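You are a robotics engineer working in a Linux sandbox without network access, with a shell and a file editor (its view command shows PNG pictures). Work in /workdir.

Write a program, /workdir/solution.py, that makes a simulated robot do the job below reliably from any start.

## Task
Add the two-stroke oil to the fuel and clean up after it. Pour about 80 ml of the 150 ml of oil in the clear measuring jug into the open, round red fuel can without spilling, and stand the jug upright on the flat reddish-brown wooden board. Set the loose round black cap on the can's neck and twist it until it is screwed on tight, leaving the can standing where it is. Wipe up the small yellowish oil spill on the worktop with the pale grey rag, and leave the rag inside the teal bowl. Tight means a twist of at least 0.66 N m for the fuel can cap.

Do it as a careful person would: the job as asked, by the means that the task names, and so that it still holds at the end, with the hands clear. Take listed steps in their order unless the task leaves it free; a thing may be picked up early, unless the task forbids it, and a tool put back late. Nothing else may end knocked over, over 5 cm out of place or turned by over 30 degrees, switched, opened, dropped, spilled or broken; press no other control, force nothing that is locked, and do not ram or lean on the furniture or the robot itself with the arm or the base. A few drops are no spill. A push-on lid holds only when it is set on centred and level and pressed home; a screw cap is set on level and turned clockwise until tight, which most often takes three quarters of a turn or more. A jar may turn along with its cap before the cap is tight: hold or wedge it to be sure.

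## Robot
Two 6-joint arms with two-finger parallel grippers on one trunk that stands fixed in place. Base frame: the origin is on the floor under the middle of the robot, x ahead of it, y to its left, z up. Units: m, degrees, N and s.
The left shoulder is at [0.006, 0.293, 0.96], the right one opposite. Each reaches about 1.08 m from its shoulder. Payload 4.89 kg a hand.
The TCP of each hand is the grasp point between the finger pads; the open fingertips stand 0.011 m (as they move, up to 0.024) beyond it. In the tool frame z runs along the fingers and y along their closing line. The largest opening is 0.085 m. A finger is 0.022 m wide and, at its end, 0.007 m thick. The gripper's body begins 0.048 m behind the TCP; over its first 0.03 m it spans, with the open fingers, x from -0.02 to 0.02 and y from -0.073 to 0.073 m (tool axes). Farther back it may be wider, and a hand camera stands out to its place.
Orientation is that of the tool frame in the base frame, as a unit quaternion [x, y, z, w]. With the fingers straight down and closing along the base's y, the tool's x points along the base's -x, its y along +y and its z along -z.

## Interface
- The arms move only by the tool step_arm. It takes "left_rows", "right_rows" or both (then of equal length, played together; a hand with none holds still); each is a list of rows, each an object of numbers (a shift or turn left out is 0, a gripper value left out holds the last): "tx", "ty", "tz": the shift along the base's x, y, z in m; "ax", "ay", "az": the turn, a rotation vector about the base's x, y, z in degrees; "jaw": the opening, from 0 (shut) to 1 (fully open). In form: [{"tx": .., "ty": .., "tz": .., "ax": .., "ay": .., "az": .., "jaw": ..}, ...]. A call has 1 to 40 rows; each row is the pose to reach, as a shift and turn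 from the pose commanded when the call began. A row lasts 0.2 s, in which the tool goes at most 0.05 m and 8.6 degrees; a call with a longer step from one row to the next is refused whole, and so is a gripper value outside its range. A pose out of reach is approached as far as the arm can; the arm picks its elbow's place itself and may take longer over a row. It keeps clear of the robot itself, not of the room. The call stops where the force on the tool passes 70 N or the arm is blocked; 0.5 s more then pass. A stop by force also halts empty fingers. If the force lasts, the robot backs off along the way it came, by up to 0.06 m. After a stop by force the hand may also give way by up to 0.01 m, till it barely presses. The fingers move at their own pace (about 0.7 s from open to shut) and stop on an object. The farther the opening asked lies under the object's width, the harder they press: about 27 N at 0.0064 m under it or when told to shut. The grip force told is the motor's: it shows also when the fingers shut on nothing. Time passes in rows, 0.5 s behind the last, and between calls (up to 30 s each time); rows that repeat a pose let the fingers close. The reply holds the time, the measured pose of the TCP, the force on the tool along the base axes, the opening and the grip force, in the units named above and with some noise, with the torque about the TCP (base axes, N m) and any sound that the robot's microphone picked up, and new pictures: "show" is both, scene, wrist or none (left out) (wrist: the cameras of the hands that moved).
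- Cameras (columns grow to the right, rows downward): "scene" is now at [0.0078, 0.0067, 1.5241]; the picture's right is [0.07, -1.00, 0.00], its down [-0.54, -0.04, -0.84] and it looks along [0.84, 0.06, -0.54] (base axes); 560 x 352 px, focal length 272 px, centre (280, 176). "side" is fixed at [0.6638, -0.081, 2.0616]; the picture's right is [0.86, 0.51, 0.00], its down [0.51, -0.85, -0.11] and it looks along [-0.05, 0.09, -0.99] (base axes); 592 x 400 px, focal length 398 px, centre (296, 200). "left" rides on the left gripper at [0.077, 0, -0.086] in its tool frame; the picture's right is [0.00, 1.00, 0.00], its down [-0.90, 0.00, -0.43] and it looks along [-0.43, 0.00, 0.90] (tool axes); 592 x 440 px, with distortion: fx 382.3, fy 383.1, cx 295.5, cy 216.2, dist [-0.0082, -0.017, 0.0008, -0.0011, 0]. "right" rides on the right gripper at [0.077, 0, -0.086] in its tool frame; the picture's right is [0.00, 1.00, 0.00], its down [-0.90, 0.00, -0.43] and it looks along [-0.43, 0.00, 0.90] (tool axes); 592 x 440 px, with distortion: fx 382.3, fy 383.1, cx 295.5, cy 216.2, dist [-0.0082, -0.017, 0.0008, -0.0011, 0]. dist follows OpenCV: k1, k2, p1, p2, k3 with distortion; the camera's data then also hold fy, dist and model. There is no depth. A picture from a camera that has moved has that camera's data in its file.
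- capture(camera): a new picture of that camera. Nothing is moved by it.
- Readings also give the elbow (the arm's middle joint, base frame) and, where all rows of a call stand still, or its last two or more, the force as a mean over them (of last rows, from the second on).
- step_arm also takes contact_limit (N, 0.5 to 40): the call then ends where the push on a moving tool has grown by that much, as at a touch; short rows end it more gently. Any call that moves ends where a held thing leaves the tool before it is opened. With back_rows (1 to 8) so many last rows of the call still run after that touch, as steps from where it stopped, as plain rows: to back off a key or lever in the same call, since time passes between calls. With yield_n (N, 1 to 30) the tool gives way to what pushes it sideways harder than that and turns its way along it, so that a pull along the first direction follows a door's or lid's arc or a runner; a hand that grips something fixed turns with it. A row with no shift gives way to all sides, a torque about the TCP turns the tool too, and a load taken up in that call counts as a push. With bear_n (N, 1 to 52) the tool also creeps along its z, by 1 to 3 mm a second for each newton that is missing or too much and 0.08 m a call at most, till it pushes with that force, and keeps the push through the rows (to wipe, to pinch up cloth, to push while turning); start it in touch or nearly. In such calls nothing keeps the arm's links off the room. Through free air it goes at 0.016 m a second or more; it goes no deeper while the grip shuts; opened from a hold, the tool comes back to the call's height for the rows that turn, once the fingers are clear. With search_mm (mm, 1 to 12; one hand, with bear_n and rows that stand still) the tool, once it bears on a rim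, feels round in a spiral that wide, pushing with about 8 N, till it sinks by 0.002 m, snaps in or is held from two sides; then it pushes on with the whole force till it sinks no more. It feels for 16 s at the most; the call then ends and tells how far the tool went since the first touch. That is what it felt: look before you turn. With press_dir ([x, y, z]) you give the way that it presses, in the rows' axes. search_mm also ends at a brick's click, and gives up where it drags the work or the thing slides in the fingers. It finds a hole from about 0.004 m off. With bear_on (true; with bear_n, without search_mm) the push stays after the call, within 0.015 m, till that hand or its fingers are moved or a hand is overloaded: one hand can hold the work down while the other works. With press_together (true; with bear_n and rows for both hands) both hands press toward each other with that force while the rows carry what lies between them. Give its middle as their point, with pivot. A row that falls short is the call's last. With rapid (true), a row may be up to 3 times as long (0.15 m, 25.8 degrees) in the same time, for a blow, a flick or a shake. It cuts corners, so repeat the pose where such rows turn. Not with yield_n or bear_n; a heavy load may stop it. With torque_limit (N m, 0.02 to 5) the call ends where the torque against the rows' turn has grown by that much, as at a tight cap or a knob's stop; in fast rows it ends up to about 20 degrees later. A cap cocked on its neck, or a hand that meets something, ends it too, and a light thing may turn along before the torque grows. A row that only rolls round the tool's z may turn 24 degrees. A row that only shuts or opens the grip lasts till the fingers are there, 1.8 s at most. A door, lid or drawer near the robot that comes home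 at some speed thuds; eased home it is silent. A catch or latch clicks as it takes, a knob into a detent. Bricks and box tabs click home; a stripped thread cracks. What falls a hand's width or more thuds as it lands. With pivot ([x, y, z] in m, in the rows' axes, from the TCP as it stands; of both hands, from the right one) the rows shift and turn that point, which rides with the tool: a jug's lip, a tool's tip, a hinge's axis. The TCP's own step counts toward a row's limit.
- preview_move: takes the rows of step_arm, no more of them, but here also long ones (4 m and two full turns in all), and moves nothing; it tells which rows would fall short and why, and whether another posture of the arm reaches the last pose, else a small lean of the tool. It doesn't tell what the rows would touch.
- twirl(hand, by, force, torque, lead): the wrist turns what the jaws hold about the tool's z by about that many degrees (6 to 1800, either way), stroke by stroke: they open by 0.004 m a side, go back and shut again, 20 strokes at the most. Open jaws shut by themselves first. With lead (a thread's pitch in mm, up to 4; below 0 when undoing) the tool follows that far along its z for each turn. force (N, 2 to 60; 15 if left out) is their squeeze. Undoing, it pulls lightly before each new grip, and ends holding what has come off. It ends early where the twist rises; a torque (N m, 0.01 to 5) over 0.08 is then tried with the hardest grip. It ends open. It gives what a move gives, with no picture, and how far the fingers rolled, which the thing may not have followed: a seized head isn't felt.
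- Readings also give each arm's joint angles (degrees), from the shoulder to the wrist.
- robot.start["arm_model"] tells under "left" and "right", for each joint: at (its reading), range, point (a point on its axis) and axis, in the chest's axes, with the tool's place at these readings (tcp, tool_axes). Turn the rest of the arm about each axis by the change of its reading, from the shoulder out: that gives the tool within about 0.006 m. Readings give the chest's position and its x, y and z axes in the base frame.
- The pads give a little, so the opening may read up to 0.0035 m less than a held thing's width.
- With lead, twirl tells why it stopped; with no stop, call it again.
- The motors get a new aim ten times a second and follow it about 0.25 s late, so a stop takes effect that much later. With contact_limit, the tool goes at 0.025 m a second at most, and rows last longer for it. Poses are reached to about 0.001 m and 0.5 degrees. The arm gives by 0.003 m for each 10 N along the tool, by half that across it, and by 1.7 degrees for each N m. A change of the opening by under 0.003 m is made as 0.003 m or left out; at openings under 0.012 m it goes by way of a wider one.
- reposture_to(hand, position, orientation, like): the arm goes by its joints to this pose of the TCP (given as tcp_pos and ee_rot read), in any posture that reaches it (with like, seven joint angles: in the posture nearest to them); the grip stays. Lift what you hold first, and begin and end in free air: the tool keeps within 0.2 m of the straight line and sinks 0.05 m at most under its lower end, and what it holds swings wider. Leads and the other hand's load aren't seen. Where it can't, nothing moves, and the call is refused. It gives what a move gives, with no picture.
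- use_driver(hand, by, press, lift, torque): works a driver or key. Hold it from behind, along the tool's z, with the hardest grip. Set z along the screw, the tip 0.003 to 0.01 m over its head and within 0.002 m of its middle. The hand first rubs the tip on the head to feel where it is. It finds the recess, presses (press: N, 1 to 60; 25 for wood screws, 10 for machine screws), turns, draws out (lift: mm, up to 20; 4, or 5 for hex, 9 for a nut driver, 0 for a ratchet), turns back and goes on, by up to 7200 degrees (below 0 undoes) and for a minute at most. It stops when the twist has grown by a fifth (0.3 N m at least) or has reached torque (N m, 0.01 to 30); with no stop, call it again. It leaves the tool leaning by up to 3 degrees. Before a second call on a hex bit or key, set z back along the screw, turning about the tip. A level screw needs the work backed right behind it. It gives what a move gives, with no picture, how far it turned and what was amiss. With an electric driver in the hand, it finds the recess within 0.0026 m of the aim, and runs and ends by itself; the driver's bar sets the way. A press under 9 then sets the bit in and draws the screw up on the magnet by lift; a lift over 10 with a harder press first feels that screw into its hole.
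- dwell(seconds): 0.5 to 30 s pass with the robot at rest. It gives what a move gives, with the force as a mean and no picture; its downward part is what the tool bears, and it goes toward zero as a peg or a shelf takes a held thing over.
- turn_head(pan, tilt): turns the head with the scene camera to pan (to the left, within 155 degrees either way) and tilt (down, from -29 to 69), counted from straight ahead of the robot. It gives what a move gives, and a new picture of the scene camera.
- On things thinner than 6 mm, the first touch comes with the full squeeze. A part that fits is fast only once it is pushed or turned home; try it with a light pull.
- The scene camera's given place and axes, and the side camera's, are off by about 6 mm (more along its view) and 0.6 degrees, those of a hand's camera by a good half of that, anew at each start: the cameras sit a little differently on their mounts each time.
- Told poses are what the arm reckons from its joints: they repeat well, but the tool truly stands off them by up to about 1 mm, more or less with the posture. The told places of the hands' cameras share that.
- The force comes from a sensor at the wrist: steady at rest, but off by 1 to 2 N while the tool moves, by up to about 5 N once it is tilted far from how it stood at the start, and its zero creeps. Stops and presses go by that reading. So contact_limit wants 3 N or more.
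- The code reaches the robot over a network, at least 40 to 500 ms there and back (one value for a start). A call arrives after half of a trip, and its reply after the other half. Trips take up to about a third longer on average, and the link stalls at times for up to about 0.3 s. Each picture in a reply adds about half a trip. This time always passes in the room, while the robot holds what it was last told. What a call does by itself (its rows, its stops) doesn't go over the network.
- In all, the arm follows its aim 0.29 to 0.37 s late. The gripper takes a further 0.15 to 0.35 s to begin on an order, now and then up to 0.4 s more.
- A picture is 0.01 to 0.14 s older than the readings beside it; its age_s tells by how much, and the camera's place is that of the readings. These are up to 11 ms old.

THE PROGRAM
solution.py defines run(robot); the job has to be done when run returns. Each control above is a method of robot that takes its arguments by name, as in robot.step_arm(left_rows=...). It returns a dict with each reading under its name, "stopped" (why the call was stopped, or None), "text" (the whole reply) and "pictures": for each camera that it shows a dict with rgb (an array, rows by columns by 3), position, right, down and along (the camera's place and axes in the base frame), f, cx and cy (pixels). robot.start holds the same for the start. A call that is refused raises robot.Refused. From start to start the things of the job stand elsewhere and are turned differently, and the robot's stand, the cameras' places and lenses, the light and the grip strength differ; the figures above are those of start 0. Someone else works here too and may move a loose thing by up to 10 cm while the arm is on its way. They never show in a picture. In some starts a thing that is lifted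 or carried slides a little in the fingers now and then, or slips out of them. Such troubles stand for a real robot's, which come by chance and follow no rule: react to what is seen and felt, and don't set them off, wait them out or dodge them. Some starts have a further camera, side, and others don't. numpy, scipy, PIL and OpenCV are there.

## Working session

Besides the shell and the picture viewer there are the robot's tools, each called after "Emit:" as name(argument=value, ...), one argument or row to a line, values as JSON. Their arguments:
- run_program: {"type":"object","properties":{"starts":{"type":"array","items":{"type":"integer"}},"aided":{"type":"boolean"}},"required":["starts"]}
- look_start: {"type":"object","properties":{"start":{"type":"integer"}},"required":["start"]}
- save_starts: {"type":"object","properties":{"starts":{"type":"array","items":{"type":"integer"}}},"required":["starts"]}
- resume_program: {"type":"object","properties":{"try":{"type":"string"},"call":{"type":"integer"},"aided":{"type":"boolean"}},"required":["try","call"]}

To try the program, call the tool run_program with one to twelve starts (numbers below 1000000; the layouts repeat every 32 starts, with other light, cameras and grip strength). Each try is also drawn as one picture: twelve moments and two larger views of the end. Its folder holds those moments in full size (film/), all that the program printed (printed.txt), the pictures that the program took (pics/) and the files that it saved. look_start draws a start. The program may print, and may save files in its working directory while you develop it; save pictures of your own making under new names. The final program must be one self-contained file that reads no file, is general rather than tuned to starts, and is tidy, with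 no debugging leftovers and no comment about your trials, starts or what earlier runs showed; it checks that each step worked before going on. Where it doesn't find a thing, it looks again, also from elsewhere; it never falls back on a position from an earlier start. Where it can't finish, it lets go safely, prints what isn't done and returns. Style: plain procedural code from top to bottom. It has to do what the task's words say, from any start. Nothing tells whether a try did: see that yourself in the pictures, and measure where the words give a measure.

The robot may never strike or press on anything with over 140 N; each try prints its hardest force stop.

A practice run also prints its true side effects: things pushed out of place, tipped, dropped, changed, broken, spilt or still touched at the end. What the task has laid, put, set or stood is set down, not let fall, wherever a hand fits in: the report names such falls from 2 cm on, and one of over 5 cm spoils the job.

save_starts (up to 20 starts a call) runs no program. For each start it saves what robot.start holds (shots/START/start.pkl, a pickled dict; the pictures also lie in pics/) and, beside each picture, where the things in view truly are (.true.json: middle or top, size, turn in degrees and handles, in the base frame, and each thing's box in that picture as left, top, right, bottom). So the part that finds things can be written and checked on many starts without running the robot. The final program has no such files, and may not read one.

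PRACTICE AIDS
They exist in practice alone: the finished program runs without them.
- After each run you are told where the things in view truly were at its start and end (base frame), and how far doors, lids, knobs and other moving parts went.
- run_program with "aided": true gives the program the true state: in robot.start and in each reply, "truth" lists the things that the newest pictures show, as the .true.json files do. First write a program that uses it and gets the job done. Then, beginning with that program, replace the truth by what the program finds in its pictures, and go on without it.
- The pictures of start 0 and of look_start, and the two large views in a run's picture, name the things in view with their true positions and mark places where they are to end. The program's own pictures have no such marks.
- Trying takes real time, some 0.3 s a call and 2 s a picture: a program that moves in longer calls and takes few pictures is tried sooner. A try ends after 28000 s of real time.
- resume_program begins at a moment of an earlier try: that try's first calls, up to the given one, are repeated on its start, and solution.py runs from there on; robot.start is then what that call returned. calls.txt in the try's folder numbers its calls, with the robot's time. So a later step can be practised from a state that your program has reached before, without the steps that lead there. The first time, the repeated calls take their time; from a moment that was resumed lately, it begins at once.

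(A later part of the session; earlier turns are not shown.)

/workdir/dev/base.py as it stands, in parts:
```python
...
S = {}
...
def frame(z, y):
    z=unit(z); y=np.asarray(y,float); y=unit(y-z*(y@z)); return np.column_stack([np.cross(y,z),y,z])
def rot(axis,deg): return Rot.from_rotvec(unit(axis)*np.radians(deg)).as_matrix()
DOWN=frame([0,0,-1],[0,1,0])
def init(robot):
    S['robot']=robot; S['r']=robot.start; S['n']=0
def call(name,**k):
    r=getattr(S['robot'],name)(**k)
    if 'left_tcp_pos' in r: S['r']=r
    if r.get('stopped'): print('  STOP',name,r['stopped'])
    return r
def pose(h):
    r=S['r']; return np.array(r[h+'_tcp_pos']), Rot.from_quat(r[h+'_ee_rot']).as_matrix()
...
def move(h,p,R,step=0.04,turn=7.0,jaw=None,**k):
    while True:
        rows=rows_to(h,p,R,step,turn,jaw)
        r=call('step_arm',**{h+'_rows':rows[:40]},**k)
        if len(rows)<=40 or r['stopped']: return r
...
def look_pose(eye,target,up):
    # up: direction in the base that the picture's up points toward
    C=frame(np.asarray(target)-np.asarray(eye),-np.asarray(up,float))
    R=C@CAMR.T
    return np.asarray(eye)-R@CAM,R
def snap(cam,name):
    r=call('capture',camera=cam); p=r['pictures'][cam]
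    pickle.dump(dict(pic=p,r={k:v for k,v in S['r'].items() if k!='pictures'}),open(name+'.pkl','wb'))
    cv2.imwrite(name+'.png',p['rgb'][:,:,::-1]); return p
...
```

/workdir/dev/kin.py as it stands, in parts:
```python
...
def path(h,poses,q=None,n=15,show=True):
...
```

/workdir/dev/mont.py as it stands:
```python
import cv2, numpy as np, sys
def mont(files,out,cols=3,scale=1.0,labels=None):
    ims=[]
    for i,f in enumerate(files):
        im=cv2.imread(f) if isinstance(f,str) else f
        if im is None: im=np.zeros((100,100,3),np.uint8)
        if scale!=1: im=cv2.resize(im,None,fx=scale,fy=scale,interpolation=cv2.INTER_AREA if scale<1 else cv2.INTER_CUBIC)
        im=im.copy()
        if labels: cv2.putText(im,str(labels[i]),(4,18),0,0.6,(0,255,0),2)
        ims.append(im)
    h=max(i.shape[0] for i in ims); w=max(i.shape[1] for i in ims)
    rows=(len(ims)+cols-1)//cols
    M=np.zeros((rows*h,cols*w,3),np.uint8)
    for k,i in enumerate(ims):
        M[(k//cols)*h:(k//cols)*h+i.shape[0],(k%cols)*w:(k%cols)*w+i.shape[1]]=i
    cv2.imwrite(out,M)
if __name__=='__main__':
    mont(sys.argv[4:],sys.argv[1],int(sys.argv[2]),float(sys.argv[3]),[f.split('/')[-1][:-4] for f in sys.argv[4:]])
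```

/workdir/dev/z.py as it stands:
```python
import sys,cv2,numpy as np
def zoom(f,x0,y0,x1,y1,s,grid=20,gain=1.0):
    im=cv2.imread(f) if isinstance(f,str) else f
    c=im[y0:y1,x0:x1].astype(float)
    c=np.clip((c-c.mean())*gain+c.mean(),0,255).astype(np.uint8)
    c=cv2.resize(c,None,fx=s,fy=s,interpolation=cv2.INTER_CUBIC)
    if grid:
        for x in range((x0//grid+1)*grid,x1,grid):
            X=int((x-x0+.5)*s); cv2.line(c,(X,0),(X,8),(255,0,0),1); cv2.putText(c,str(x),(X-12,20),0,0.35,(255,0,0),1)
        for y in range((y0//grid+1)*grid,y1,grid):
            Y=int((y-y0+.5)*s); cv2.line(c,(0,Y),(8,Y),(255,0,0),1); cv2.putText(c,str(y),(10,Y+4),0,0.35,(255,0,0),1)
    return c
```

View /workdir/dev/m.png

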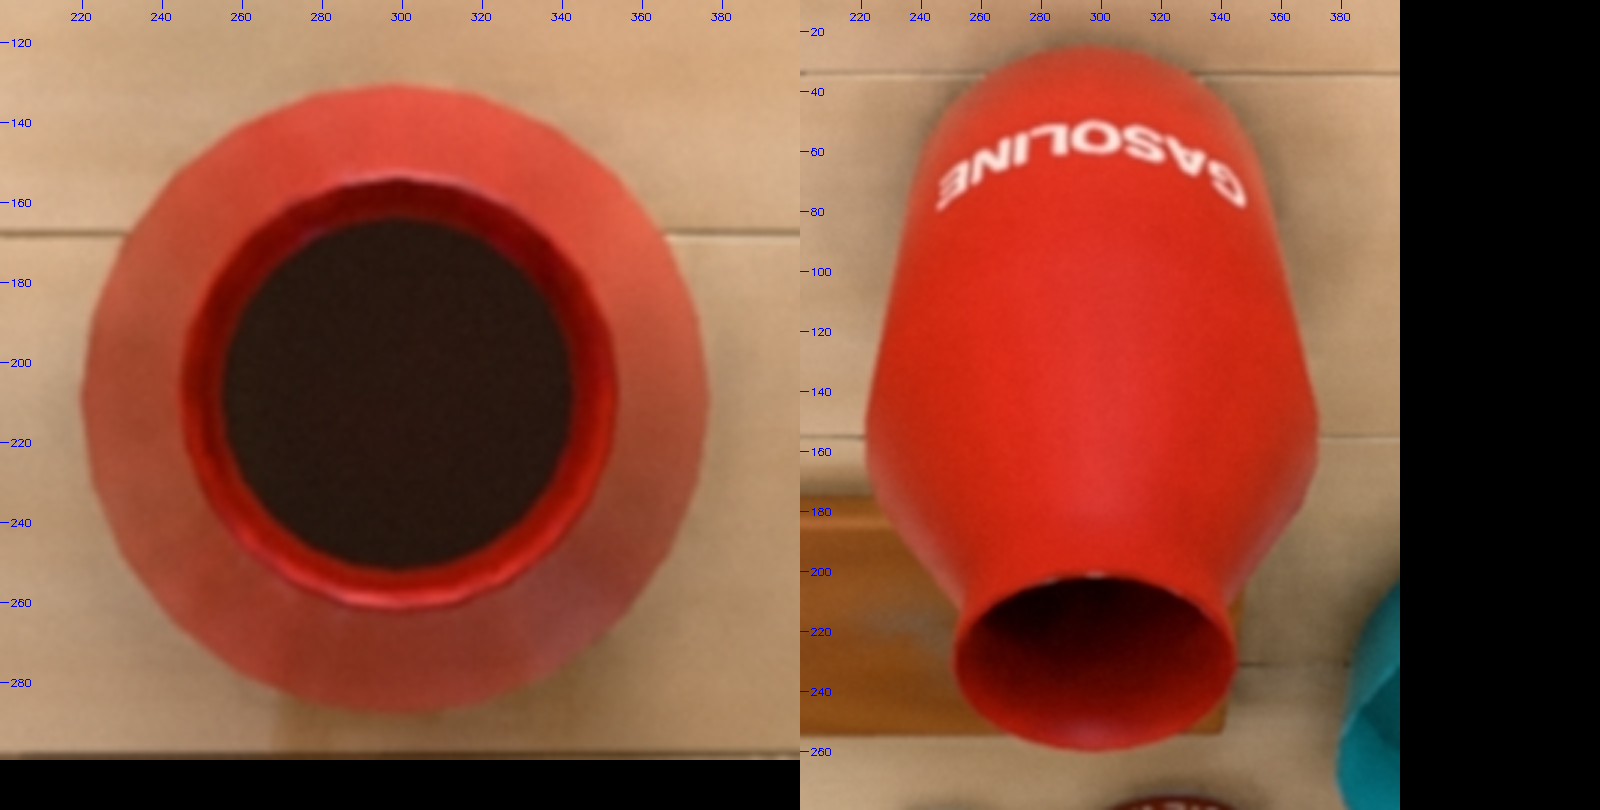

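```bash
cd /workdir; cat >> dev/base.py <<'E'
def truth(name):
    for t in S['r'].get('truth',[]):
        if t['name']==name and 'centre' in t: return t
def weigh(h,sec=3,tag=''):
    r=call('dwell',seconds=sec); print(f"  W {tag} t={r['t']} F={r[h+'_mean force']} T={r[h+'_ft_torque']} w={r[h+'_grip_width']} g={r[h+'_grasp_force']}"); return np.array(r[h+'_mean force'])
def grip(h,jaw,n=1):
    return call('step_arm',**{h+'_rows':[{'jaw':jaw}]*n})
E
cat > solution.py <<'E'
import sys; sys.path.insert(0,'/workdir/dev')
from base import *
def run(robot):
    init(robot)
    h='right'
    move('left',[0.35,0.35,1.35],DOWN)
    G=rot([0,0,1],-90)@DOWN
    P=np.array([0.54,0.069-0.088,1.056])
    move(h,[0.45,-0.05,1.3],G,jaw=0.6)
    move(h,P+[0,0,0.15],G)
    for i in range(6): weigh(h,5,'empty')
    snap(h,'above')
    move(h,P,G,step=0.02); snap(h,'at')
    r=grip(h,0); weigh(h,2,'gripped'); snap(h,'held'); print(truth('measuring jug'))
    move(h,P+[0,0,0.15],G,step=0.015); snap(h,'lifted'); print(truth('measuring jug'))
    for i in range(6): weigh(h,5,'held')
    snap(h,'lifted2'); print(truth('measuring jug'))
    move(h,P+[0,0,0.25],G,step=0.02)
    move(h,P+[0,0,0.15],G,step=0.02)
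    for i in range(3): weigh(h,5,'held again')
    move(h,P+[0.1,0,0.25],DOWN,step=0.02,turn=4)
    for i in range(3): weigh(h,5,'turned')
    snap(h,'turned'); print(truth('measuring jug'))
    for k in range(2):
        move(h,P+[0.1,0,0.3],rot([0,1,0],-55)@DOWN,step=0.02,turn=3)
        for i in range(3): weigh(h,5,'tilt55')
        snap(h,'tilt55'); print(truth('measuring jug'))
        move(h,P+[0.1,0,0.25],DOWN,step=0.02,turn=4)
        for i in range(3): weigh(h,5,'turned')
    snap(h,'turned2'); print(truth('measuring jug'))
E
```

```text
(no output)
```

Emit:
run_program(
  starts=[0],
)

```text
start 0: the program ran to its end; ended at 208 s after 53 calls; force stops 0; side effects: oil jug tipped; spilled 148 ml or g; oil jug is still touched; something was spilt; picture: runs/004_start0/film.png
truly, at the start (base frame, m): measuring jug middle [0.54, 0.055, 1.012], turned -90.0 degrees; fuel can middle [0.57, -0.15, 1.04], turned -90.0 degrees; cedar plaque middle [0.77, -0.21, 0.949], turned -90.0 degrees; shop rag middle [0.747, 0.353, 0.944], its own corners [[0.68, 0.423, 0.941], [0.679, 0.416, 0.942], [0.679, 0.412, 0.944], [0.688, 0.417, 0.946]], 29% lying open; water pan top [0.8, 0.09, 0.944], turned -90.0 degrees
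truly, at the end (base frame, m): measuring jug middle [0.611, -0.018, 1.213], turned -1.0 degrees; fuel can middle [0.57, -0.15, 1.04], turned -90.0 degrees; cedar plaque middle [0.77, -0.21, 0.949], turned -90.0 degrees; shop rag middle [0.747, 0.353, 0.944], its own corners [[0.68, 0.423, 0.941], [0.679, 0.416, 0.942], [0.679, 0.412, 0.944], [0.688, 0.417, 0.946]], 29% lying open; water pan top [0.8, 0.09, 0.944], turned -90.0 degrees; water pan middle [0.8, 0.09, 0.968], turned -90.0 degrees
  W empty t=12.3 F=[-0.38, -1.2, 0.38] T=[0.14, -0.06, -0.01] w=0.0511 g=0.0
  W empty t=17.9 F=[-0.41, -1.2, 0.39] T=[0.12, -0.06, -0.01] w=0.0511 g=0.1
  W empty t=23.4 F=[-0.44, -1.18, 0.43] T=[0.13, -0.11, -0.01] w=0.0511 g=0.1
  W empty t=29.0 F=[-0.44, -1.17, 0.49] T=[0.14, -0.11, 0.0] w=0.0511 g=0.1
  W empty t=34.5 F=[-0.42, -1.16, 0.47] T=[0.11, -0.1, 0.0] w=0.0511 g=0.0
  W empty t=40.1 F=[-0.43, -1.16, 0.44] T=[0.17, -0.07, 0.0] w=0.0511 g=0.0
  W gripped t=46.6 F=[-0.21, -0.5, 0.73] T=[0.03, -0.1, 0.01] w=0.022 g=26.5
None
None
  W held t=55.1 F=[0.1, -0.94, -3.33] T=[-0.01, 0.04, -0.01] w=0.022 g=26.3
  W held t=60.7 F=[0.12, -0.93, -3.33] T=[0.0, -0.01, -0.02] w=0.022 g=27.0
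  W held t=66.2 F=[0.11, -0.89, -3.31] T=[-0.01, -0.01, -0.01] w=0.022 g=26.8
  W held t=71.8 F=[0.11, -0.87, -3.29] T=[-0.01, -0.01, -0.02] w=0.022 g=27.2
  W held t=77.3 F=[0.08, -0.87, -3.28] T=[-0.06, -0.01, -0.01] w=0.022 g=27.3
  W held t=82.9 F=[0.06, -0.88, -3.27] T=[0.01, -0.02, -0.01] w=0.022 g=26.1
None
  W held again t=92.4 F=[0.33, -0.3, -2.3] T=[-0.1, 0.01, 0.01] w=0.022 g=26.9
  W held again t=97.9 F=[0.33, -0.28, -2.28] T=[-0.15, 0.03, 0.01] w=0.022 g=26.6
  W held again t=103.5 F=[0.32, -0.26, -2.27] T=[-0.08, 0.02, 0.01] w=0.022 g=26.8
  W turned t=114.1 F=[-0.21, -0.35, -2.76] T=[0.01, -0.17, -0.01] w=0.022 g=26.8
  W turned t=119.6 F=[-0.2, -0.34, -2.76] T=[0.04, -0.18, -0.02] w=0.022 g=26.7
  W turned t=125.2 F=[-0.19, -0.36, -2.78] T=[0.01, -0.12, -0.01] w=0.022 g=26.8
None
  W tilt55 t=135.3 F=[0.82, -1.35, -1.61] T=[0.11, 0.09, 0.18] w=0.022 g=26.7
  W tilt55 t=140.9 F=[0.79, -1.36, -1.54] T=[0.12, 0.09, 0.2] w=0.022 g=27.4
  W tilt55 t=146.4 F=[0.78, -1.34, -1.58] T=[0.1, 0.09, 0.18] w=0.022 g=27.3
None
  W turned t=155.6 F=[-0.13, -0.5, -1.15] T=[0.04, -0.16, 0.0] w=0.022 g=27.0
  W turned t=161.1 F=[-0.1, -0.51, -1.13] T=[0.05, -0.1, 0.01] w=0.022 g=27.2
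  W turned t=166.7 F=[-0.1, -0.48, -1.19] T=[0.04, -0.06, 0.01] w=0.022 g=26.9
  W tilt55 t=176.3 F=[0.49, -1.05, -1.79] T=[0.07, 0.01, 0.13] w=0.022 g=27.1
  W tilt55 t=181.9 F=[0.51, -1.04, -1.79] T=[0.05, 0.01, 0.11] w=0.022 g=26.6
  W tilt55 t=187.4 F=[0.54, -1.08, -1.79] T=[0.07, 0.04, 0.11] w=0.022 g=26.8
None
  W turned t=196.6 F=[0.66, -0.52, -0.73] T=[0.11, 0.0, 0.02] w=0.022 g=27.2
  W turned t=202.1 F=[0.64, -0.5, -0.73] T=[0.08, 0.03, 0.02] w=0.022 g=26.7
  W turned t=207.7 F=[0.64, -0.48, -0.73] T=[0.03, 0.05, 0.01] w=0.022 g=26.6
None
```

```bash
cd /workdir/runs/004_start0; python3 ../../dev/mont.py /workdir/dev/m.png 4 0.75 above.png at.png held.png lifted.png lifted2.png turned.png tilt55.png turned2.png
```

```text
(no output)
```

View /workdir/dev/m.png

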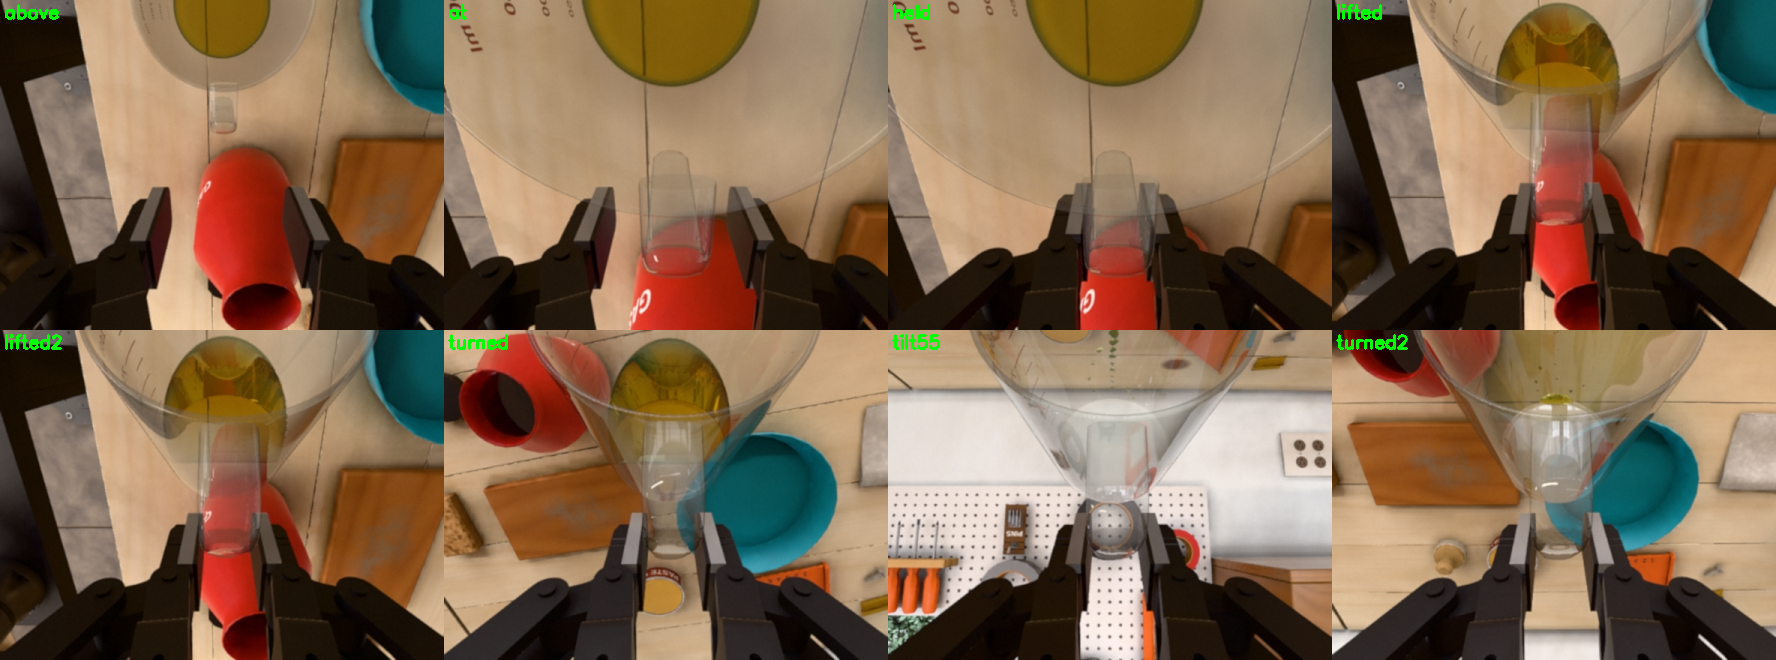

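View /workdir/runs/004_start0/film.png

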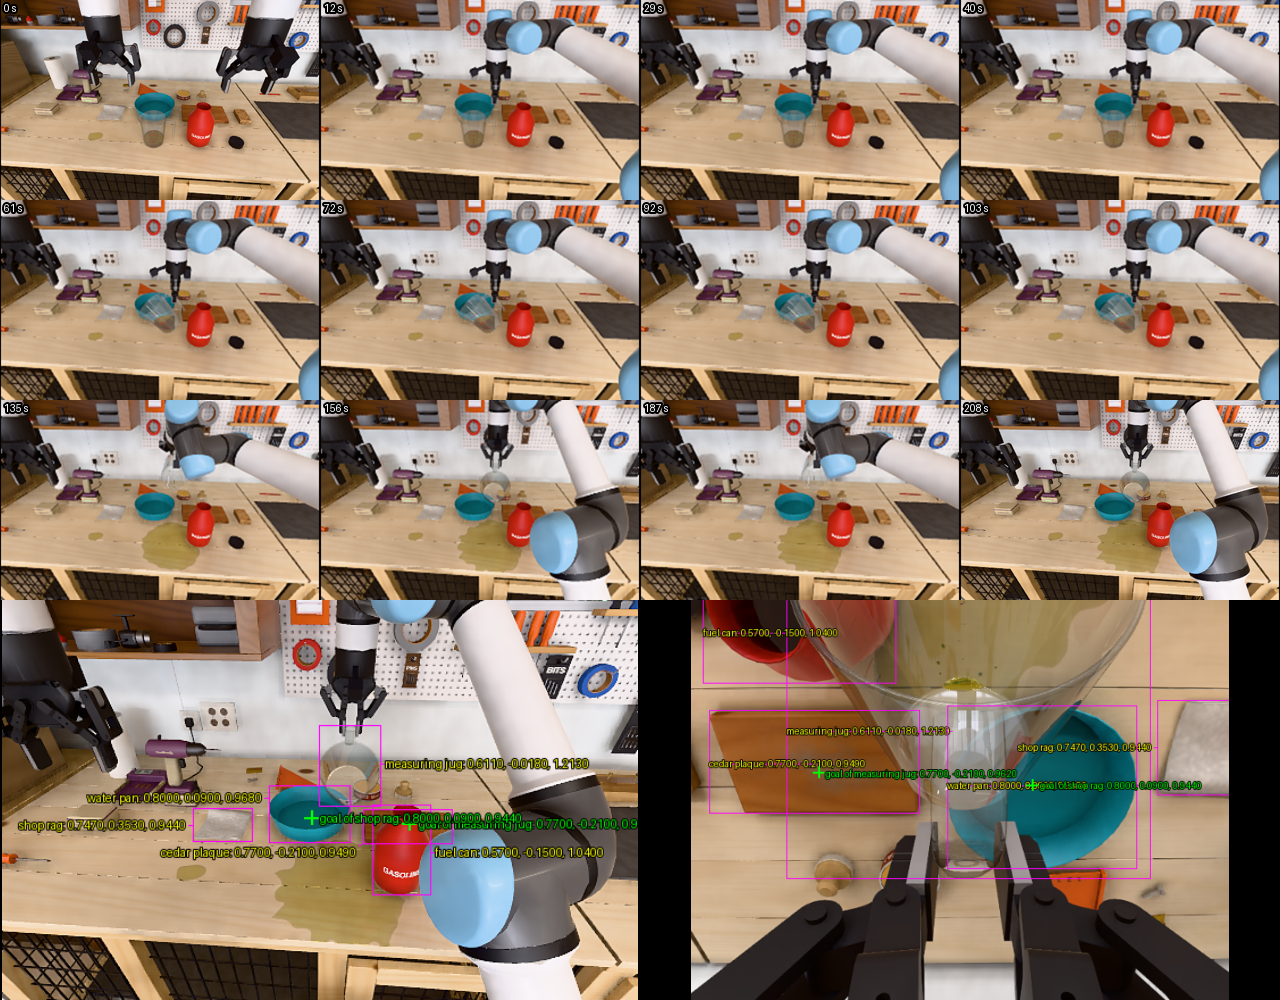

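```bash
cd /workdir; cat >> dev/base.py <<'E'
def jt(tag=''):
    t=truth('measuring jug'); p,R=pose('right')
    print('  JUG',tag,t['centre'],'yaw',t['yaw'],'tilt',t['tilt'],'handle',t['handles'],'in tool',(R.T@(np.array(t['centre'])-p)).round(4),(R.T@(np.array(t['handles'][0])-p)).round(4),'w',S['r']['right_grip_width'])
E
cat > solution.py <<'E'
import sys; sys.path.insert(0,'/workdir/dev')
from base import *
def run(robot):
    init(robot)
    h='right'
    p,R=look_pose([0.60,0.30,1.20],[0.54,0.0,1.02],[0,0,-1]); move('left',[0.4,0.35,1.35],DOWN); move('left',p,R)
    a=np.radians(30); z=np.array([np.cos(a),0,-np.sin(a)])
    G=frame(z,[0,1,0])
    P=np.array([0.54,-0.026,1.035])-0.008*z
    move(h,[0.40,-0.05,1.2],G,jaw=0.3)
    move(h,P-0.08*z,G); snap(h,'pre')
    move(h,P-0.03*z,G,step=0.02); snap(h,'pre2')
    move(h,P,G,step=0.005,contact_limit=5); snap(h,'at'); snap('left','at_l'); jt('at')
    r=grip(h,0); weigh(h,1,'gripped'); snap(h,'held'); snap('left','held_l'); jt('held')
    move(h,P+[0,0,0.05],G,step=0.01); snap(h,'lifted'); snap('left','lifted_l'); jt('lifted')
    weigh(h,10); snap(h,'x'); jt('10s')
    move(h,P+[0,0,0.25],G,step=0.02); move('left',p+[0,0.1,0.15],R)
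    for th in (20,40,55):
        move(h,P+[0,0,0.25],rot([1,0,0],-th)@G,turn=3); snap('left',f't{th}_l'); jt(th)
    snap(h,'t55');weigh(h,10); snap(h,'x'); jt('10s')
    move(h,P+[0,0,0.25],G,turn=3); snap(h,'back'); jt('back')
E
```

```text
(no output)
```

Emit:
run_program(
  starts=[0],
  aided=true,
)

```text
start 0: the program ran to its end; ended at 56 s after 32 calls; force stops 0; side effects: oil jug is still touched; picture: runs/005_start0/film.png
truly, at the start (base frame, m): measuring jug middle [0.54, 0.055, 1.012], turned -90.0 degrees; fuel can middle [0.57, -0.15, 1.04], turned -90.0 degrees; cedar plaque middle [0.77, -0.21, 0.949], turned -90.0 degrees; shop rag middle [0.747, 0.353, 0.944], its own corners [[0.68, 0.423, 0.941], [0.679, 0.416, 0.942], [0.679, 0.412, 0.944], [0.688, 0.417, 0.946]], 29% lying open; water pan top [0.8, 0.09, 0.944], turned -90.0 degrees
truly, at the end (base frame, m): measuring jug middle [0.541, 0.054, 1.258], turned -88.0 degrees; fuel can middle [0.57, -0.15, 1.04], turned -90.0 degrees; cedar plaque middle [0.77, -0.21, 0.949], turned -90.0 degrees; shop rag middle [0.747, 0.353, 0.944], its own corners [[0.68, 0.423, 0.941], [0.679, 0.416, 0.942], [0.679, 0.412, 0.944], [0.688, 0.417, 0.946]], 29% lying open; water pan top [0.8, 0.09, 0.944], turned -90.0 degrees; drill chuck wheel middle [0.87, 0.446, 1.138], turned to -0.0 degrees (shut 0.0, open 360.0); drill trigger middle [0.87, 0.503, 1.089], slid to -0.0 (shut 0.0, open 0.008); water pan middle [0.8, 0.09, 0.968], turned -90.0 degrees; drill driver middle [0.87, 0.535, 1.077], turned -90.0 degrees
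truly, parts that move: drill chuck wheel turns from 0 (shut) to 360 (open) degrees: -0 at the start, -0 to -0 on the way, -0 at the end; pack release latch turns from 0 (shut) to 25 (open) degrees: -0 at the start, -0 to -0 on the way, -0 at the end; drill trigger slides from 0 (shut) to 8 (open) mm: -0 at the start, -0 to -0 on the way, -0 at the end
  JUG at [0.543, 0.057, 1.012] yaw -88.0 tilt 0 handle [[0.545, -0.024, 1.02]] in tool [0.0194 0.0827 0.0218] [0.0111 0.0017 0.0198] w 0.0256
  W gripped t=16.6 F=[0.22, 0.22, 2.07] T=[0.57, -0.04, 0.17] w=0.0104 g=27.1
  JUG held [0.543, 0.055, 1.013] yaw -88.0 tilt 0 handle [[0.545, -0.025, 1.02]] in tool [0.0193 0.0804 0.0222] [0.0112 0.0005 0.0201] w 0.0104
  JUG lifted [0.542, 0.053, 1.056] yaw -88.0 tilt 4 handle [[0.545, -0.027, 1.069]] in tool [0.0223 0.0804 0.0226] [0.0107 0.0002 0.0196] w 0.0101
  W  t=29.2 F=[0.81, -0.89, -3.12] T=[-0.23, -0.01, 0.08] w=0.0101 g=26.5
  JUG 10s [0.542, 0.053, 1.056] yaw -88.0 tilt 4 handle [[0.545, -0.027, 1.069]] in tool [0.0223 0.0804 0.0226] [0.0107 0.0002 0.0196] w 0.0101
  JUG 20 [0.542, 0.039, 1.233] yaw -88.0 tilt 23 handle [[0.544, -0.032, 1.271]] in tool [0.0216 0.0802 0.023 ] [0.0111 0.0004 0.0191] w 0.0101
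  JUG 40 [0.541, 0.016, 1.214] yaw -87.0 tilt 42 handle [[0.545, -0.038, 1.273]] in tool [0.0222 0.0798 0.0225] [0.011  0.0005 0.0204] w 0.0101
  JUG 55 [0.543, -0.005, 1.206] yaw -87.0 tilt 58 handle [[0.545, -0.042, 1.278]] in tool [0.0216 0.0807 0.023 ] [0.011  0.0005 0.0195] w 0.0101
  W  t=51.2 F=[0.0, -0.37, -1.34] T=[0.04, 0.15, 0.1] w=0.0101 g=26.9
  JUG 10s [0.543, -0.005, 1.207] yaw -87.0 tilt 57 handle [[0.545, -0.042, 1.278]] in tool [0.0213 0.0799 0.0227] [0.0111 0.0006 0.0195] w 0.0101
  JUG back [0.541, 0.054, 1.258] yaw -88.0 tilt 3 handle [[0.544, -0.026, 1.27]] in tool [0.0223 0.08   0.0224] [ 0.0108 -0.0001  0.0193] w 0.0101
```

```bash
cd /workdir/runs/005_start0; python3 ../../dev/mont.py /workdir/dev/m.png 3 1 pre.png at.png held.png at_l.png lifted.png lifted_l.png t40_l.png t55_l.png t55.png
```

```text
(no output)
```

View /workdir/dev/m.png

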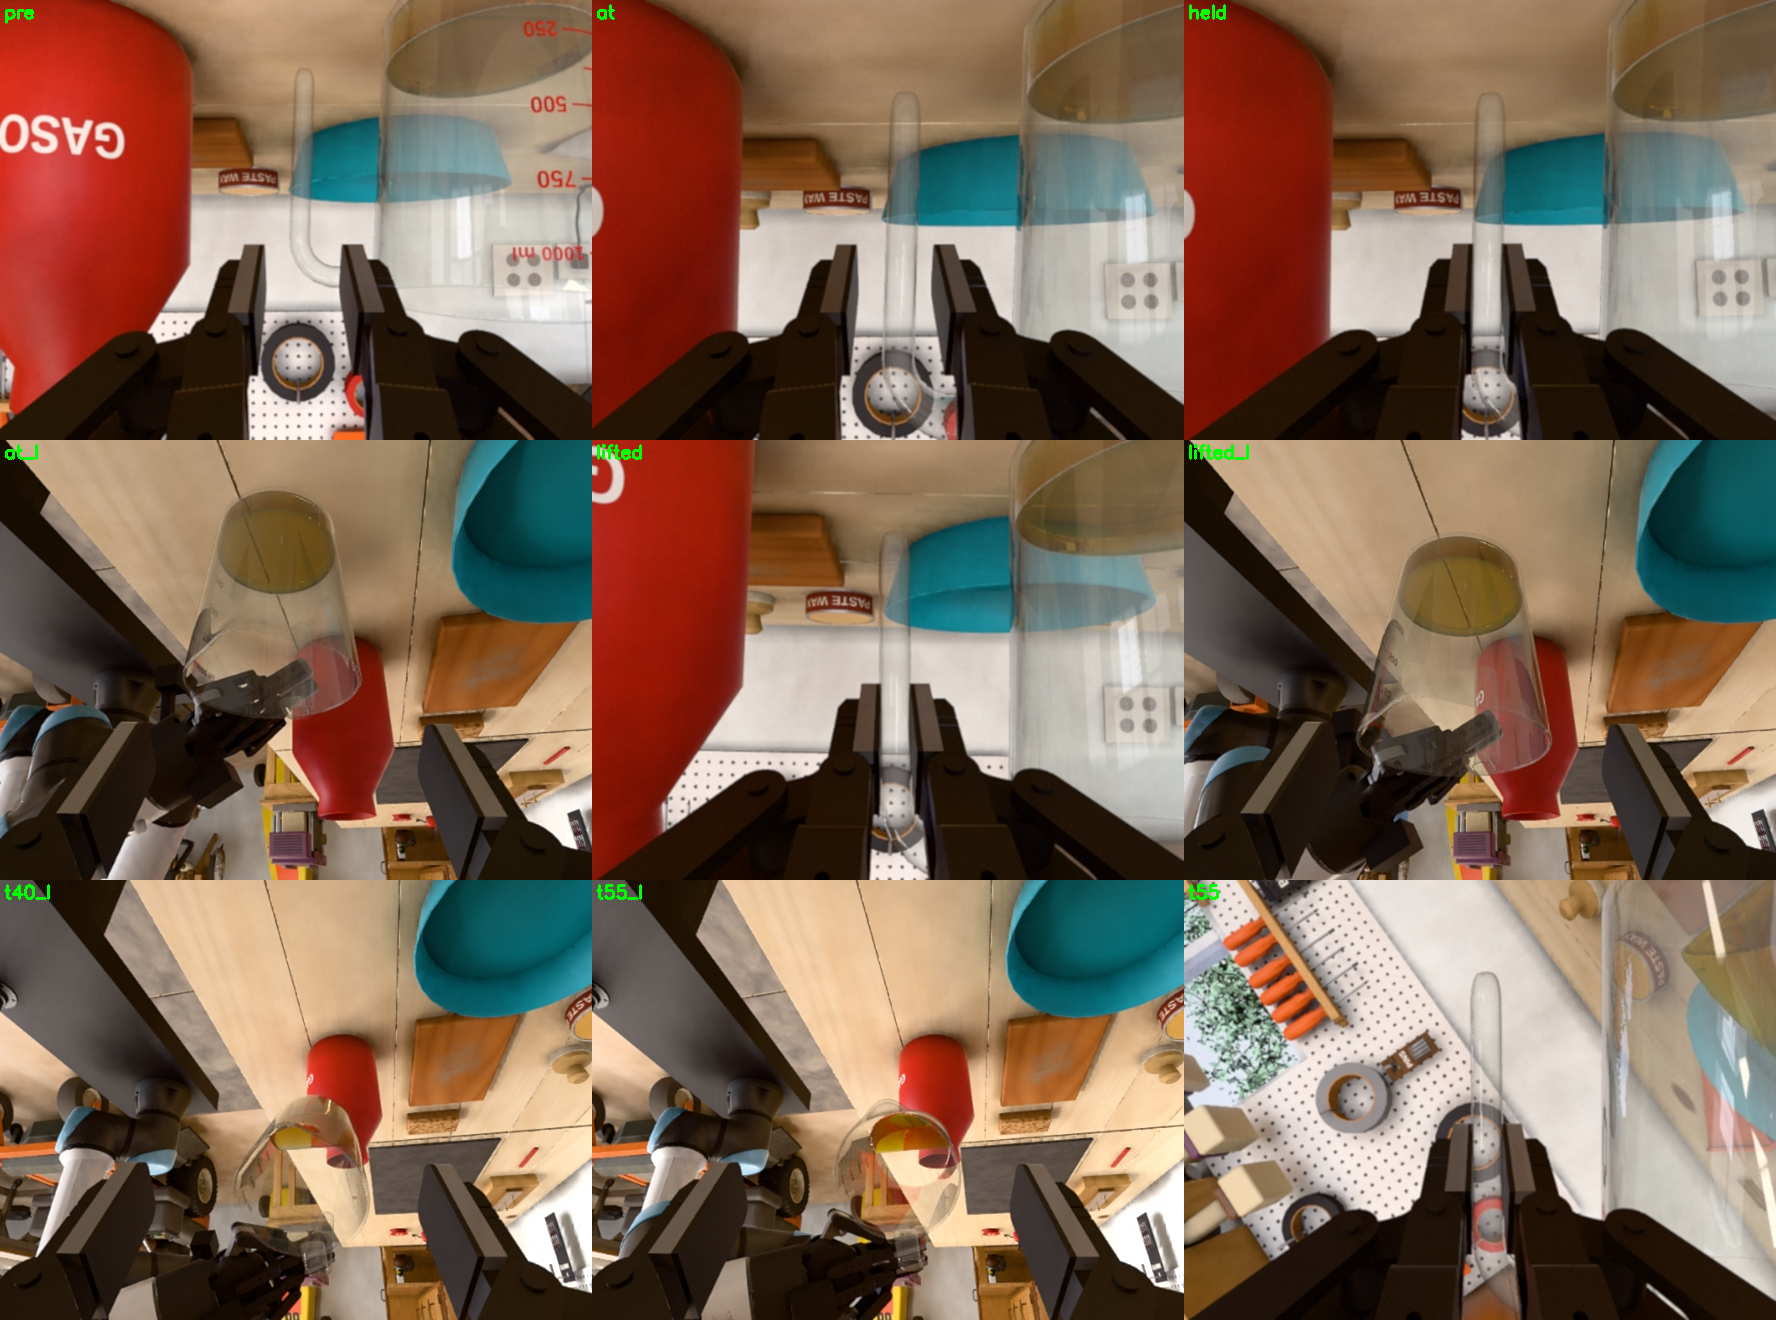

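```bash
cd /workdir; cat >> dev/base.py <<'E'
def follow(h,poses,**k):
    p0,R0=pose(h)
    for i in range(0,len(poses),40):
        rows=[dict(zip(('tx','ty','tz','ax','ay','az'),map(float,np.r_[p-p0,Rot.from_matrix(R@R0.T).as_rotvec(degrees=True)]))) for p,R in poses[i:i+40]]
        r=call('step_arm',**{h+'_rows':rows},**k); p0,R0=poses[i:i+40][-1]
    return r
E
cat > solution.py <<'E'
import sys; sys.path.insert(0,'/workdir/dev')
from base import *
def run(robot):
    init(robot)
    h='right'
    J=np.array([0.54,0.069,0.94]); C=np.array([0.57,-0.15,1.14])
    top=look_pose(J+[0,0,0.33],J,[-1,0,0])
    move('left',[0.5,0.15,1.35],DOWN); move('left',*top); snap('left','top0')
    p,R=look_pose([0.60,0.10,1.25],C+[0,0,0.03],[0,0,-1]); move('left',[0.5,0.25,1.35],DOWN)
    a=np.radians(25); z=np.array([np.cos(a),0,-np.sin(a)])
    G=rot([1,0,0],3)@frame(z,[0,1,0])
    P=np.array([0.54,-0.0265,1.035])-0.009*z
    move(h,[0.40,-0.05,1.2],G,jaw=0.27)
    move(h,P-0.04*z,G)
    move(h,P,G,step=0.005,contact_limit=5); snap(h,'at'); jt('at')
    r=grip(h,0); snap(h,'held'); jt('held')
    move(h,P+[0,0,0.02],G,step=0.01); snap(h,'lifted'); jt('lifted')
    move('left',top[0]+[0,0,0.02],top[1]); snap('left','top1')
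    move('left',[0.5,0.25,1.35],DOWN)
    lip=J+[0,0.0715,0.145]
    def at(th,L):
        Q=rot([1,0,0],-th); return L+Q@(P-lip),Q@G
    move(h,P+[0,0,0.23],G,step=0.02)
    move(h,*at(0,C+[0,-0.03,0.175]),step=0.025)
    L=C+[0,-0.005,0.02]
    follow(h,[at(th,L+np.array([0,-0.025,0.155])*(1-th/54)) for th in np.arange(2,55,2)])
    move('left',p,R)
    for th in range(56,77,2):
        move(h,*at(th,L),turn=0.5); weigh(h,2,th); snap('left',f'p{th}'); jt(th)
    snap(h,'pr'); snap('scene','ps')
    follow(h,[at(th,L) for th in np.arange(75,53,-2)])
    move('left',[0.5,0.25,1.35],DOWN)
    follow(h,[at(th,L+np.array([0,-0.025,0.155])*(1-th/54)) for th in np.arange(52,-1,-2)])
    move(h,P+[0,0,0.23],G,step=0.025)
    move(h,P+[0,0,0.02],G,step=0.02); snap(h,'back'); jt('back')
    move('left',top[0]+[0,0,0.02],top[1]); snap('left','top2')
E
```

```text
(no output)
```

Emit:
run_program(
  starts=[0],
  aided=true,
)

```text
start 0: the program ran to its end; ended at 105 s after 62 calls; force stops 0; side effects: oil jug is still touched; picture: runs/006_start0/film.png
truly, at the start (base frame, m): measuring jug middle [0.54, 0.055, 1.012], turned -90.0 degrees; fuel can middle [0.57, -0.15, 1.04], turned -90.0 degrees; cedar plaque middle [0.77, -0.21, 0.949], turned -90.0 degrees; shop rag middle [0.747, 0.353, 0.944], its own corners [[0.68, 0.423, 0.941], [0.679, 0.416, 0.942], [0.679, 0.412, 0.944], [0.688, 0.417, 0.946]], 29% lying open; water pan top [0.8, 0.09, 0.944], turned -90.0 degrees
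truly, at the end (base frame, m): measuring jug middle [0.541, 0.055, 1.032], turned -90.0 degrees; fuel can middle [0.57, -0.15, 1.04], turned -90.0 degrees; cedar plaque middle [0.77, -0.21, 0.949], turned -90.0 degrees; shop rag middle [0.747, 0.353, 0.944], its own corners [[0.68, 0.423, 0.941], [0.679, 0.416, 0.942], [0.679, 0.412, 0.944], [0.688, 0.417, 0.946]], 29% lying open; water pan top [0.8, 0.09, 0.944], turned -90.0 degrees; water pan middle [0.8, 0.09, 0.968], turned -90.0 degrees; fuel can cap middle [0.55, -0.33, 0.95], turned -90.0 degrees
, 0.14] w=0.0097 g=26.6
  JUG 56 [0.571, -0.263, 1.191] yaw -90.0 tilt 55 handle [[0.571, -0.302, 1.261]] in tool [0.023  0.0797 0.0211] [0.0133 0.0003 0.0162] w 0.0097
  W 58 t=44.5 F=[-0.13, -1.15, -1.41] T=[0.07, 0.12, 0.23] w=0.0097 g=26.6
  JUG 58 [0.571, -0.261, 1.194] yaw -90.0 tilt 57 handle [[0.571, -0.298, 1.266]] in tool [0.0235 0.0804 0.021 ] [0.0133 0.0002 0.0162] w 0.0097
  W 60 t=48.8 F=[0.29, -1.23, -1.68] T=[0.06, 0.1, 0.22] w=0.0097 g=27.2
  JUG 60 [0.572, -0.26, 1.198] yaw -91.0 tilt 60 handle [[0.571, -0.294, 1.271]] in tool [0.0231 0.0801 0.0215] [0.0136 0.0003 0.0163] w 0.0097
  W 62 t=53.0 F=[0.23, -0.94, -1.55] T=[0.07, 0.12, 0.13] w=0.0097 g=26.7
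  JUG 62 [0.571, -0.258, 1.201] yaw -91.0 tilt 61 handle [[0.57, -0.291, 1.275]] in tool [0.0229 0.0809 0.0213] [0.014  0.0006 0.0162] w 0.0097
  W 64 t=57.3 F=[0.52, -0.58, -1.78] T=[0.07, 0.12, 0.13] w=0.0097 g=26.9
  JUG 64 [0.571, -0.257, 1.205] yaw -90.0 tilt 63 handle [[0.571, -0.287, 1.28]] in tool [0.0231 0.0806 0.0208] [0.0143 0.0004 0.0161] w 0.0097
  W 66 t=61.5 F=[0.52, -0.9, -1.74] T=[0.09, 0.11, 0.18] w=0.0097 g=26.7
  JUG 66 [0.571, -0.255, 1.208] yaw -91.0 tilt 65 handle [[0.57, -0.282, 1.285]] in tool [0.0232 0.0807 0.0211] [ 0.014  -0.0002  0.0158] w 0.0097
  W 68 t=65.7 F=[0.38, -1.01, -1.45] T=[0.1, 0.13, 0.18] w=0.0097 g=26.4
  JUG 68 [0.571, -0.253, 1.212] yaw -91.0 tilt 67 handle [[0.571, -0.278, 1.289]] in tool [0.0228 0.0803 0.0207] [0.0136 0.     0.0165] w 0.0097
  W 70 t=70.0 F=[0.05, -0.83, -1.9] T=[0.09, 0.08, 0.2] w=0.0097 g=27.1
  JUG 70 [0.571, -0.252, 1.216] yaw -91.0 tilt 69 handle [[0.57, -0.274, 1.293]] in tool [0.0233 0.0799 0.0212] [0.0146 0.0005 0.016 ] w 0.0097
  W 72 t=74.4 F=[0.53, -0.59, -1.35] T=[0.12, 0.12, 0.1] w=0.0097 g=26.7
  JUG 72 [0.571, -0.25, 1.219] yaw -92.0 tilt 71 handle [[0.571, -0.268, 1.298]] in tool [0.0237 0.0807 0.0205] [0.0135 0.0004 0.0163] w 0.0097
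  W 74 t=78.6 F=[-0.29, -1.04, -0.87] T=[0.12, 0.11, 0.22] w=0.0097 g=26.9
  JUG 74 [0.571, -0.248, 1.222] yaw -90.0 tilt 73 handle [[0.57, -0.264, 1.301]] in tool [0.0231 0.0803 0.0216] [0.014  0.0004 0.0158] w 0.0097
  W 76 t=82.9 F=[-0.17, -0.42, -0.96] T=[0.11, 0.05, 0.09] w=0.0097 g=26.9
  JUG 76 [0.571, -0.244, 1.225] yaw -91.0 tilt 75 handle [[0.571, -0.258, 1.305]] in tool [0.0225 0.081  0.021 ] [0.0133 0.0004 0.0167] w 0.0097
  JUG back [0.541, 0.055, 1.032] yaw -90.0 tilt 1 handle [[0.541, -0.026, 1.039]] in tool [0.0236 0.0803 0.0212] [ 0.0137 -0.0003  0.0165] w 0.0097
```

```bash
cd /workdir/runs/006_start0; head -3 printed.txt; cd ../../dev; python3 -c "
from z import *; from mont import mont
d='../runs/006_start0/'
ims=[zoom(d+f'p{t}.png',190,140,430,340,1.8,grid=0) for t in (60,64,66,68,70,72,74,76)]+[zoom(d+f'{n}.png',160,90,450,340,1.45,grid=0) for n in ('top0','top1','top2')]+[zoom(d+'ps.png',180,50,480,300,1.44,grid=0)]
mont(ims,'m.png',4,1,[60,64,66,68,70,72,74,76,'top0','top1','top2','scene'])"
```

```text
  JUG at [0.54, 0.055, 1.012] yaw -90.0 tilt 0 handle [[0.54, -0.025, 1.02]] in tool [0.0247 0.0799 0.0215] [0.0138 0.0004 0.016 ] w 0.0227
  JUG held [0.54, 0.055, 1.013] yaw -90.0 tilt 0 handle [[0.54, -0.026, 1.02]] in tool [0.0234 0.0803 0.0209] [ 0.0137 -0.0003  0.0159] w 0.0101
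  JUG lifted [0.541, 0.055, 1.032] yaw -90.0 tilt 0 handle [[0.541, -0.026, 1.039]] in tool [0.0235 0.0802 0.0208] [ 0.0136 -0.0003  0.0163] w 0.0101
```

View /workdir/dev/m.png

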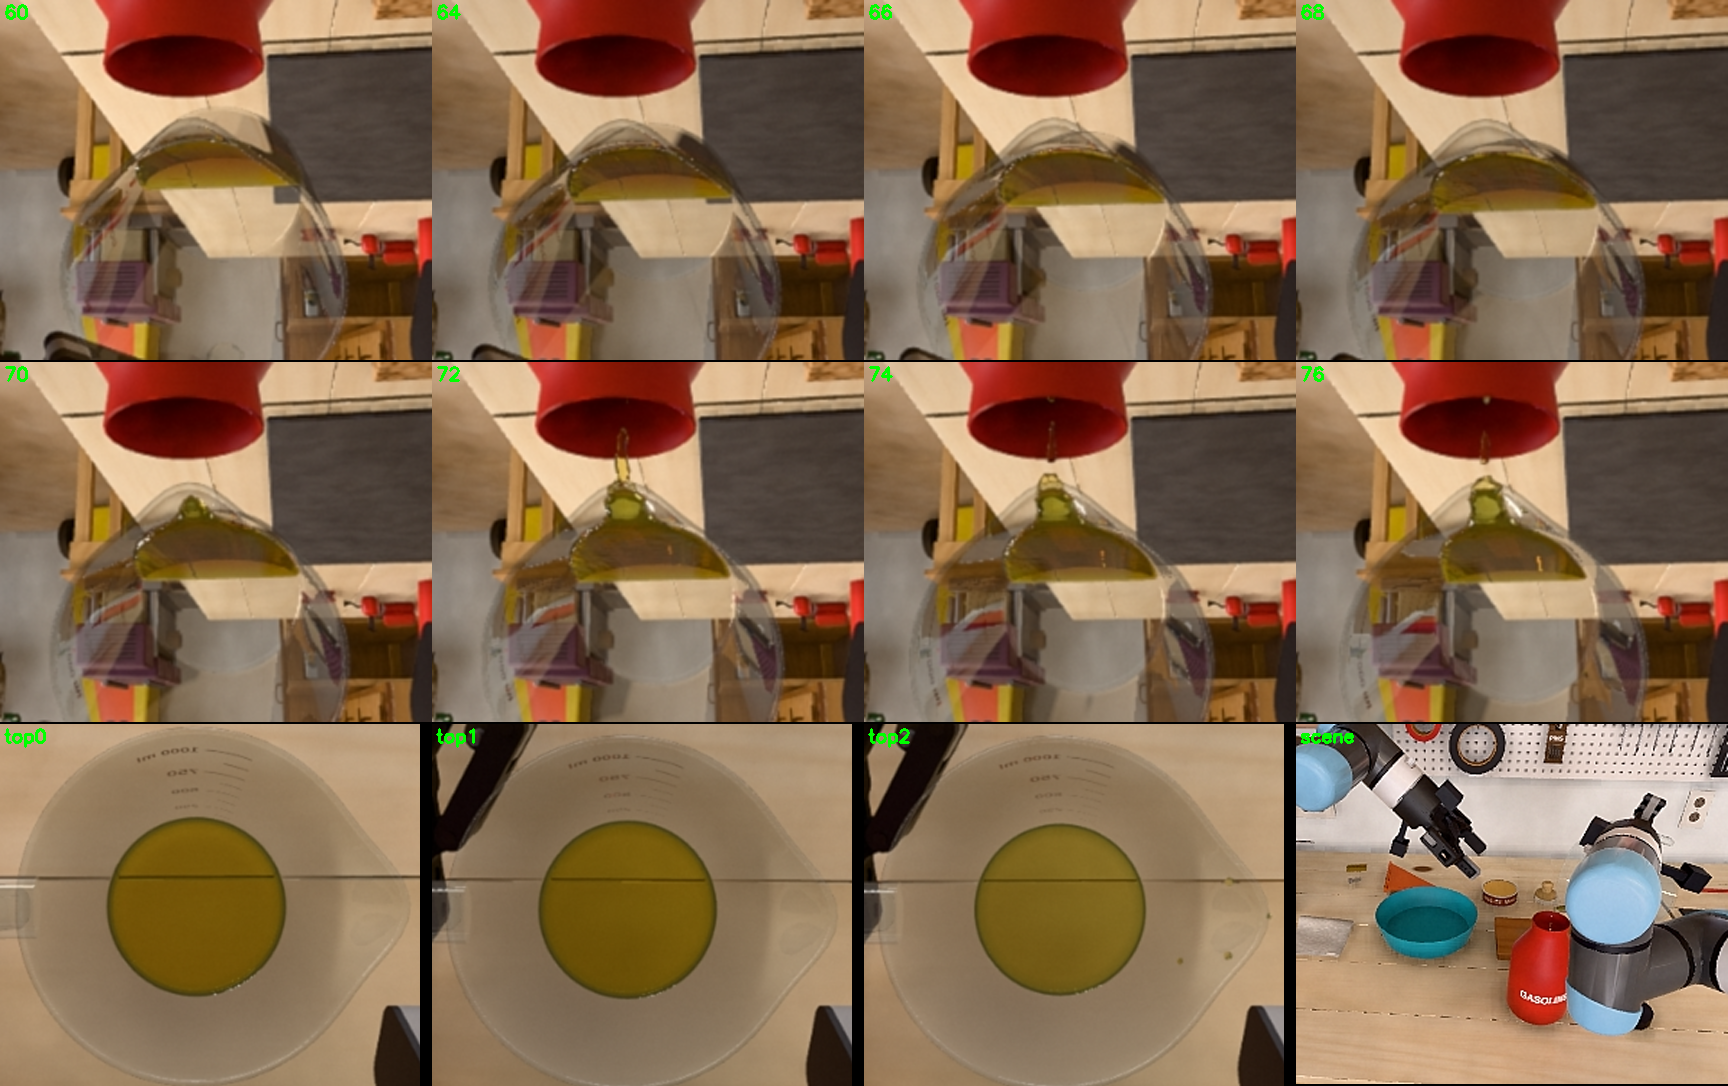

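```bash
cd /workdir; cat >> dev/base.py <<'E'
def ct(tag=''):
    r=S['r']; p,R=pose('right'); c=truth('fuel can cap'); k=truth('fuel can')
    print('  CAP',tag,c and (c['centre'],c['yaw'],c['tilt']),'can',k and (k['centre'],k['yaw'],k['tilt']),'tcp',p,'F',r['right_force'],'T',r['right_ft_torque'],'w',r['right_grip_width'],r['right_grasp_force'],'q6',r['right_joint angles'][-1])
def extra(r):
    print('  ',[l for l in r['text'].split('\n') if not l.startswith(('left_','right_','chest','head','t:'))])
E
cat > solution.py <<'E'
import sys; sys.path.insert(0,'/workdir/dev')
from base import *
def run(robot):
    init(robot)
    h='right'
    C=np.array([0.57,-0.15,1.14])
    p,R=look_pose([0.40,0.0,1.17],C+[0,0,-0.01],[0,0,-1]); move('left',[0.35,0.2,1.3],R); move('left',p,R); snap('left','side0')
    move(h,[0.55,-0.33,1.25],DOWN); move(h,[0.55,-0.33,1.0],DOWN); move(h,[0.55,-0.33,0.963],DOWN,step=0.01,contact_limit=6); snap(h,'at'); ct('at')
    grip(h,0); snap(h,'held'); ct('held')
    move(h,[0.55,-0.33,1.2],DOWN); snap(h,'up'); ct('up')
    move(h,C+[0,0,0.05],DOWN); snap(h,'over');snap('left','side1'); ct('over')
    r=move(h,C+[0,0,-0.01],DOWN,step=0.004,contact_limit=5); snap('left','side2'); ct('down'); extra(r)
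    for i in range(12):
        r=call('step_arm',right_rows=[{'az':-5*k} for k in range(1,7)],bear_n=8,torque_limit=0.9); snap('left','s%d'%i); ct(i); extra(r)
        if r['stopped']: break
        if S['r']['right_joint angles'][-1]>140:
            grip(h,1); p,R=pose(h); move(h,p,rot([0,0,1],150)@R); grip(h,0)
E
```

```text
(no output)
```

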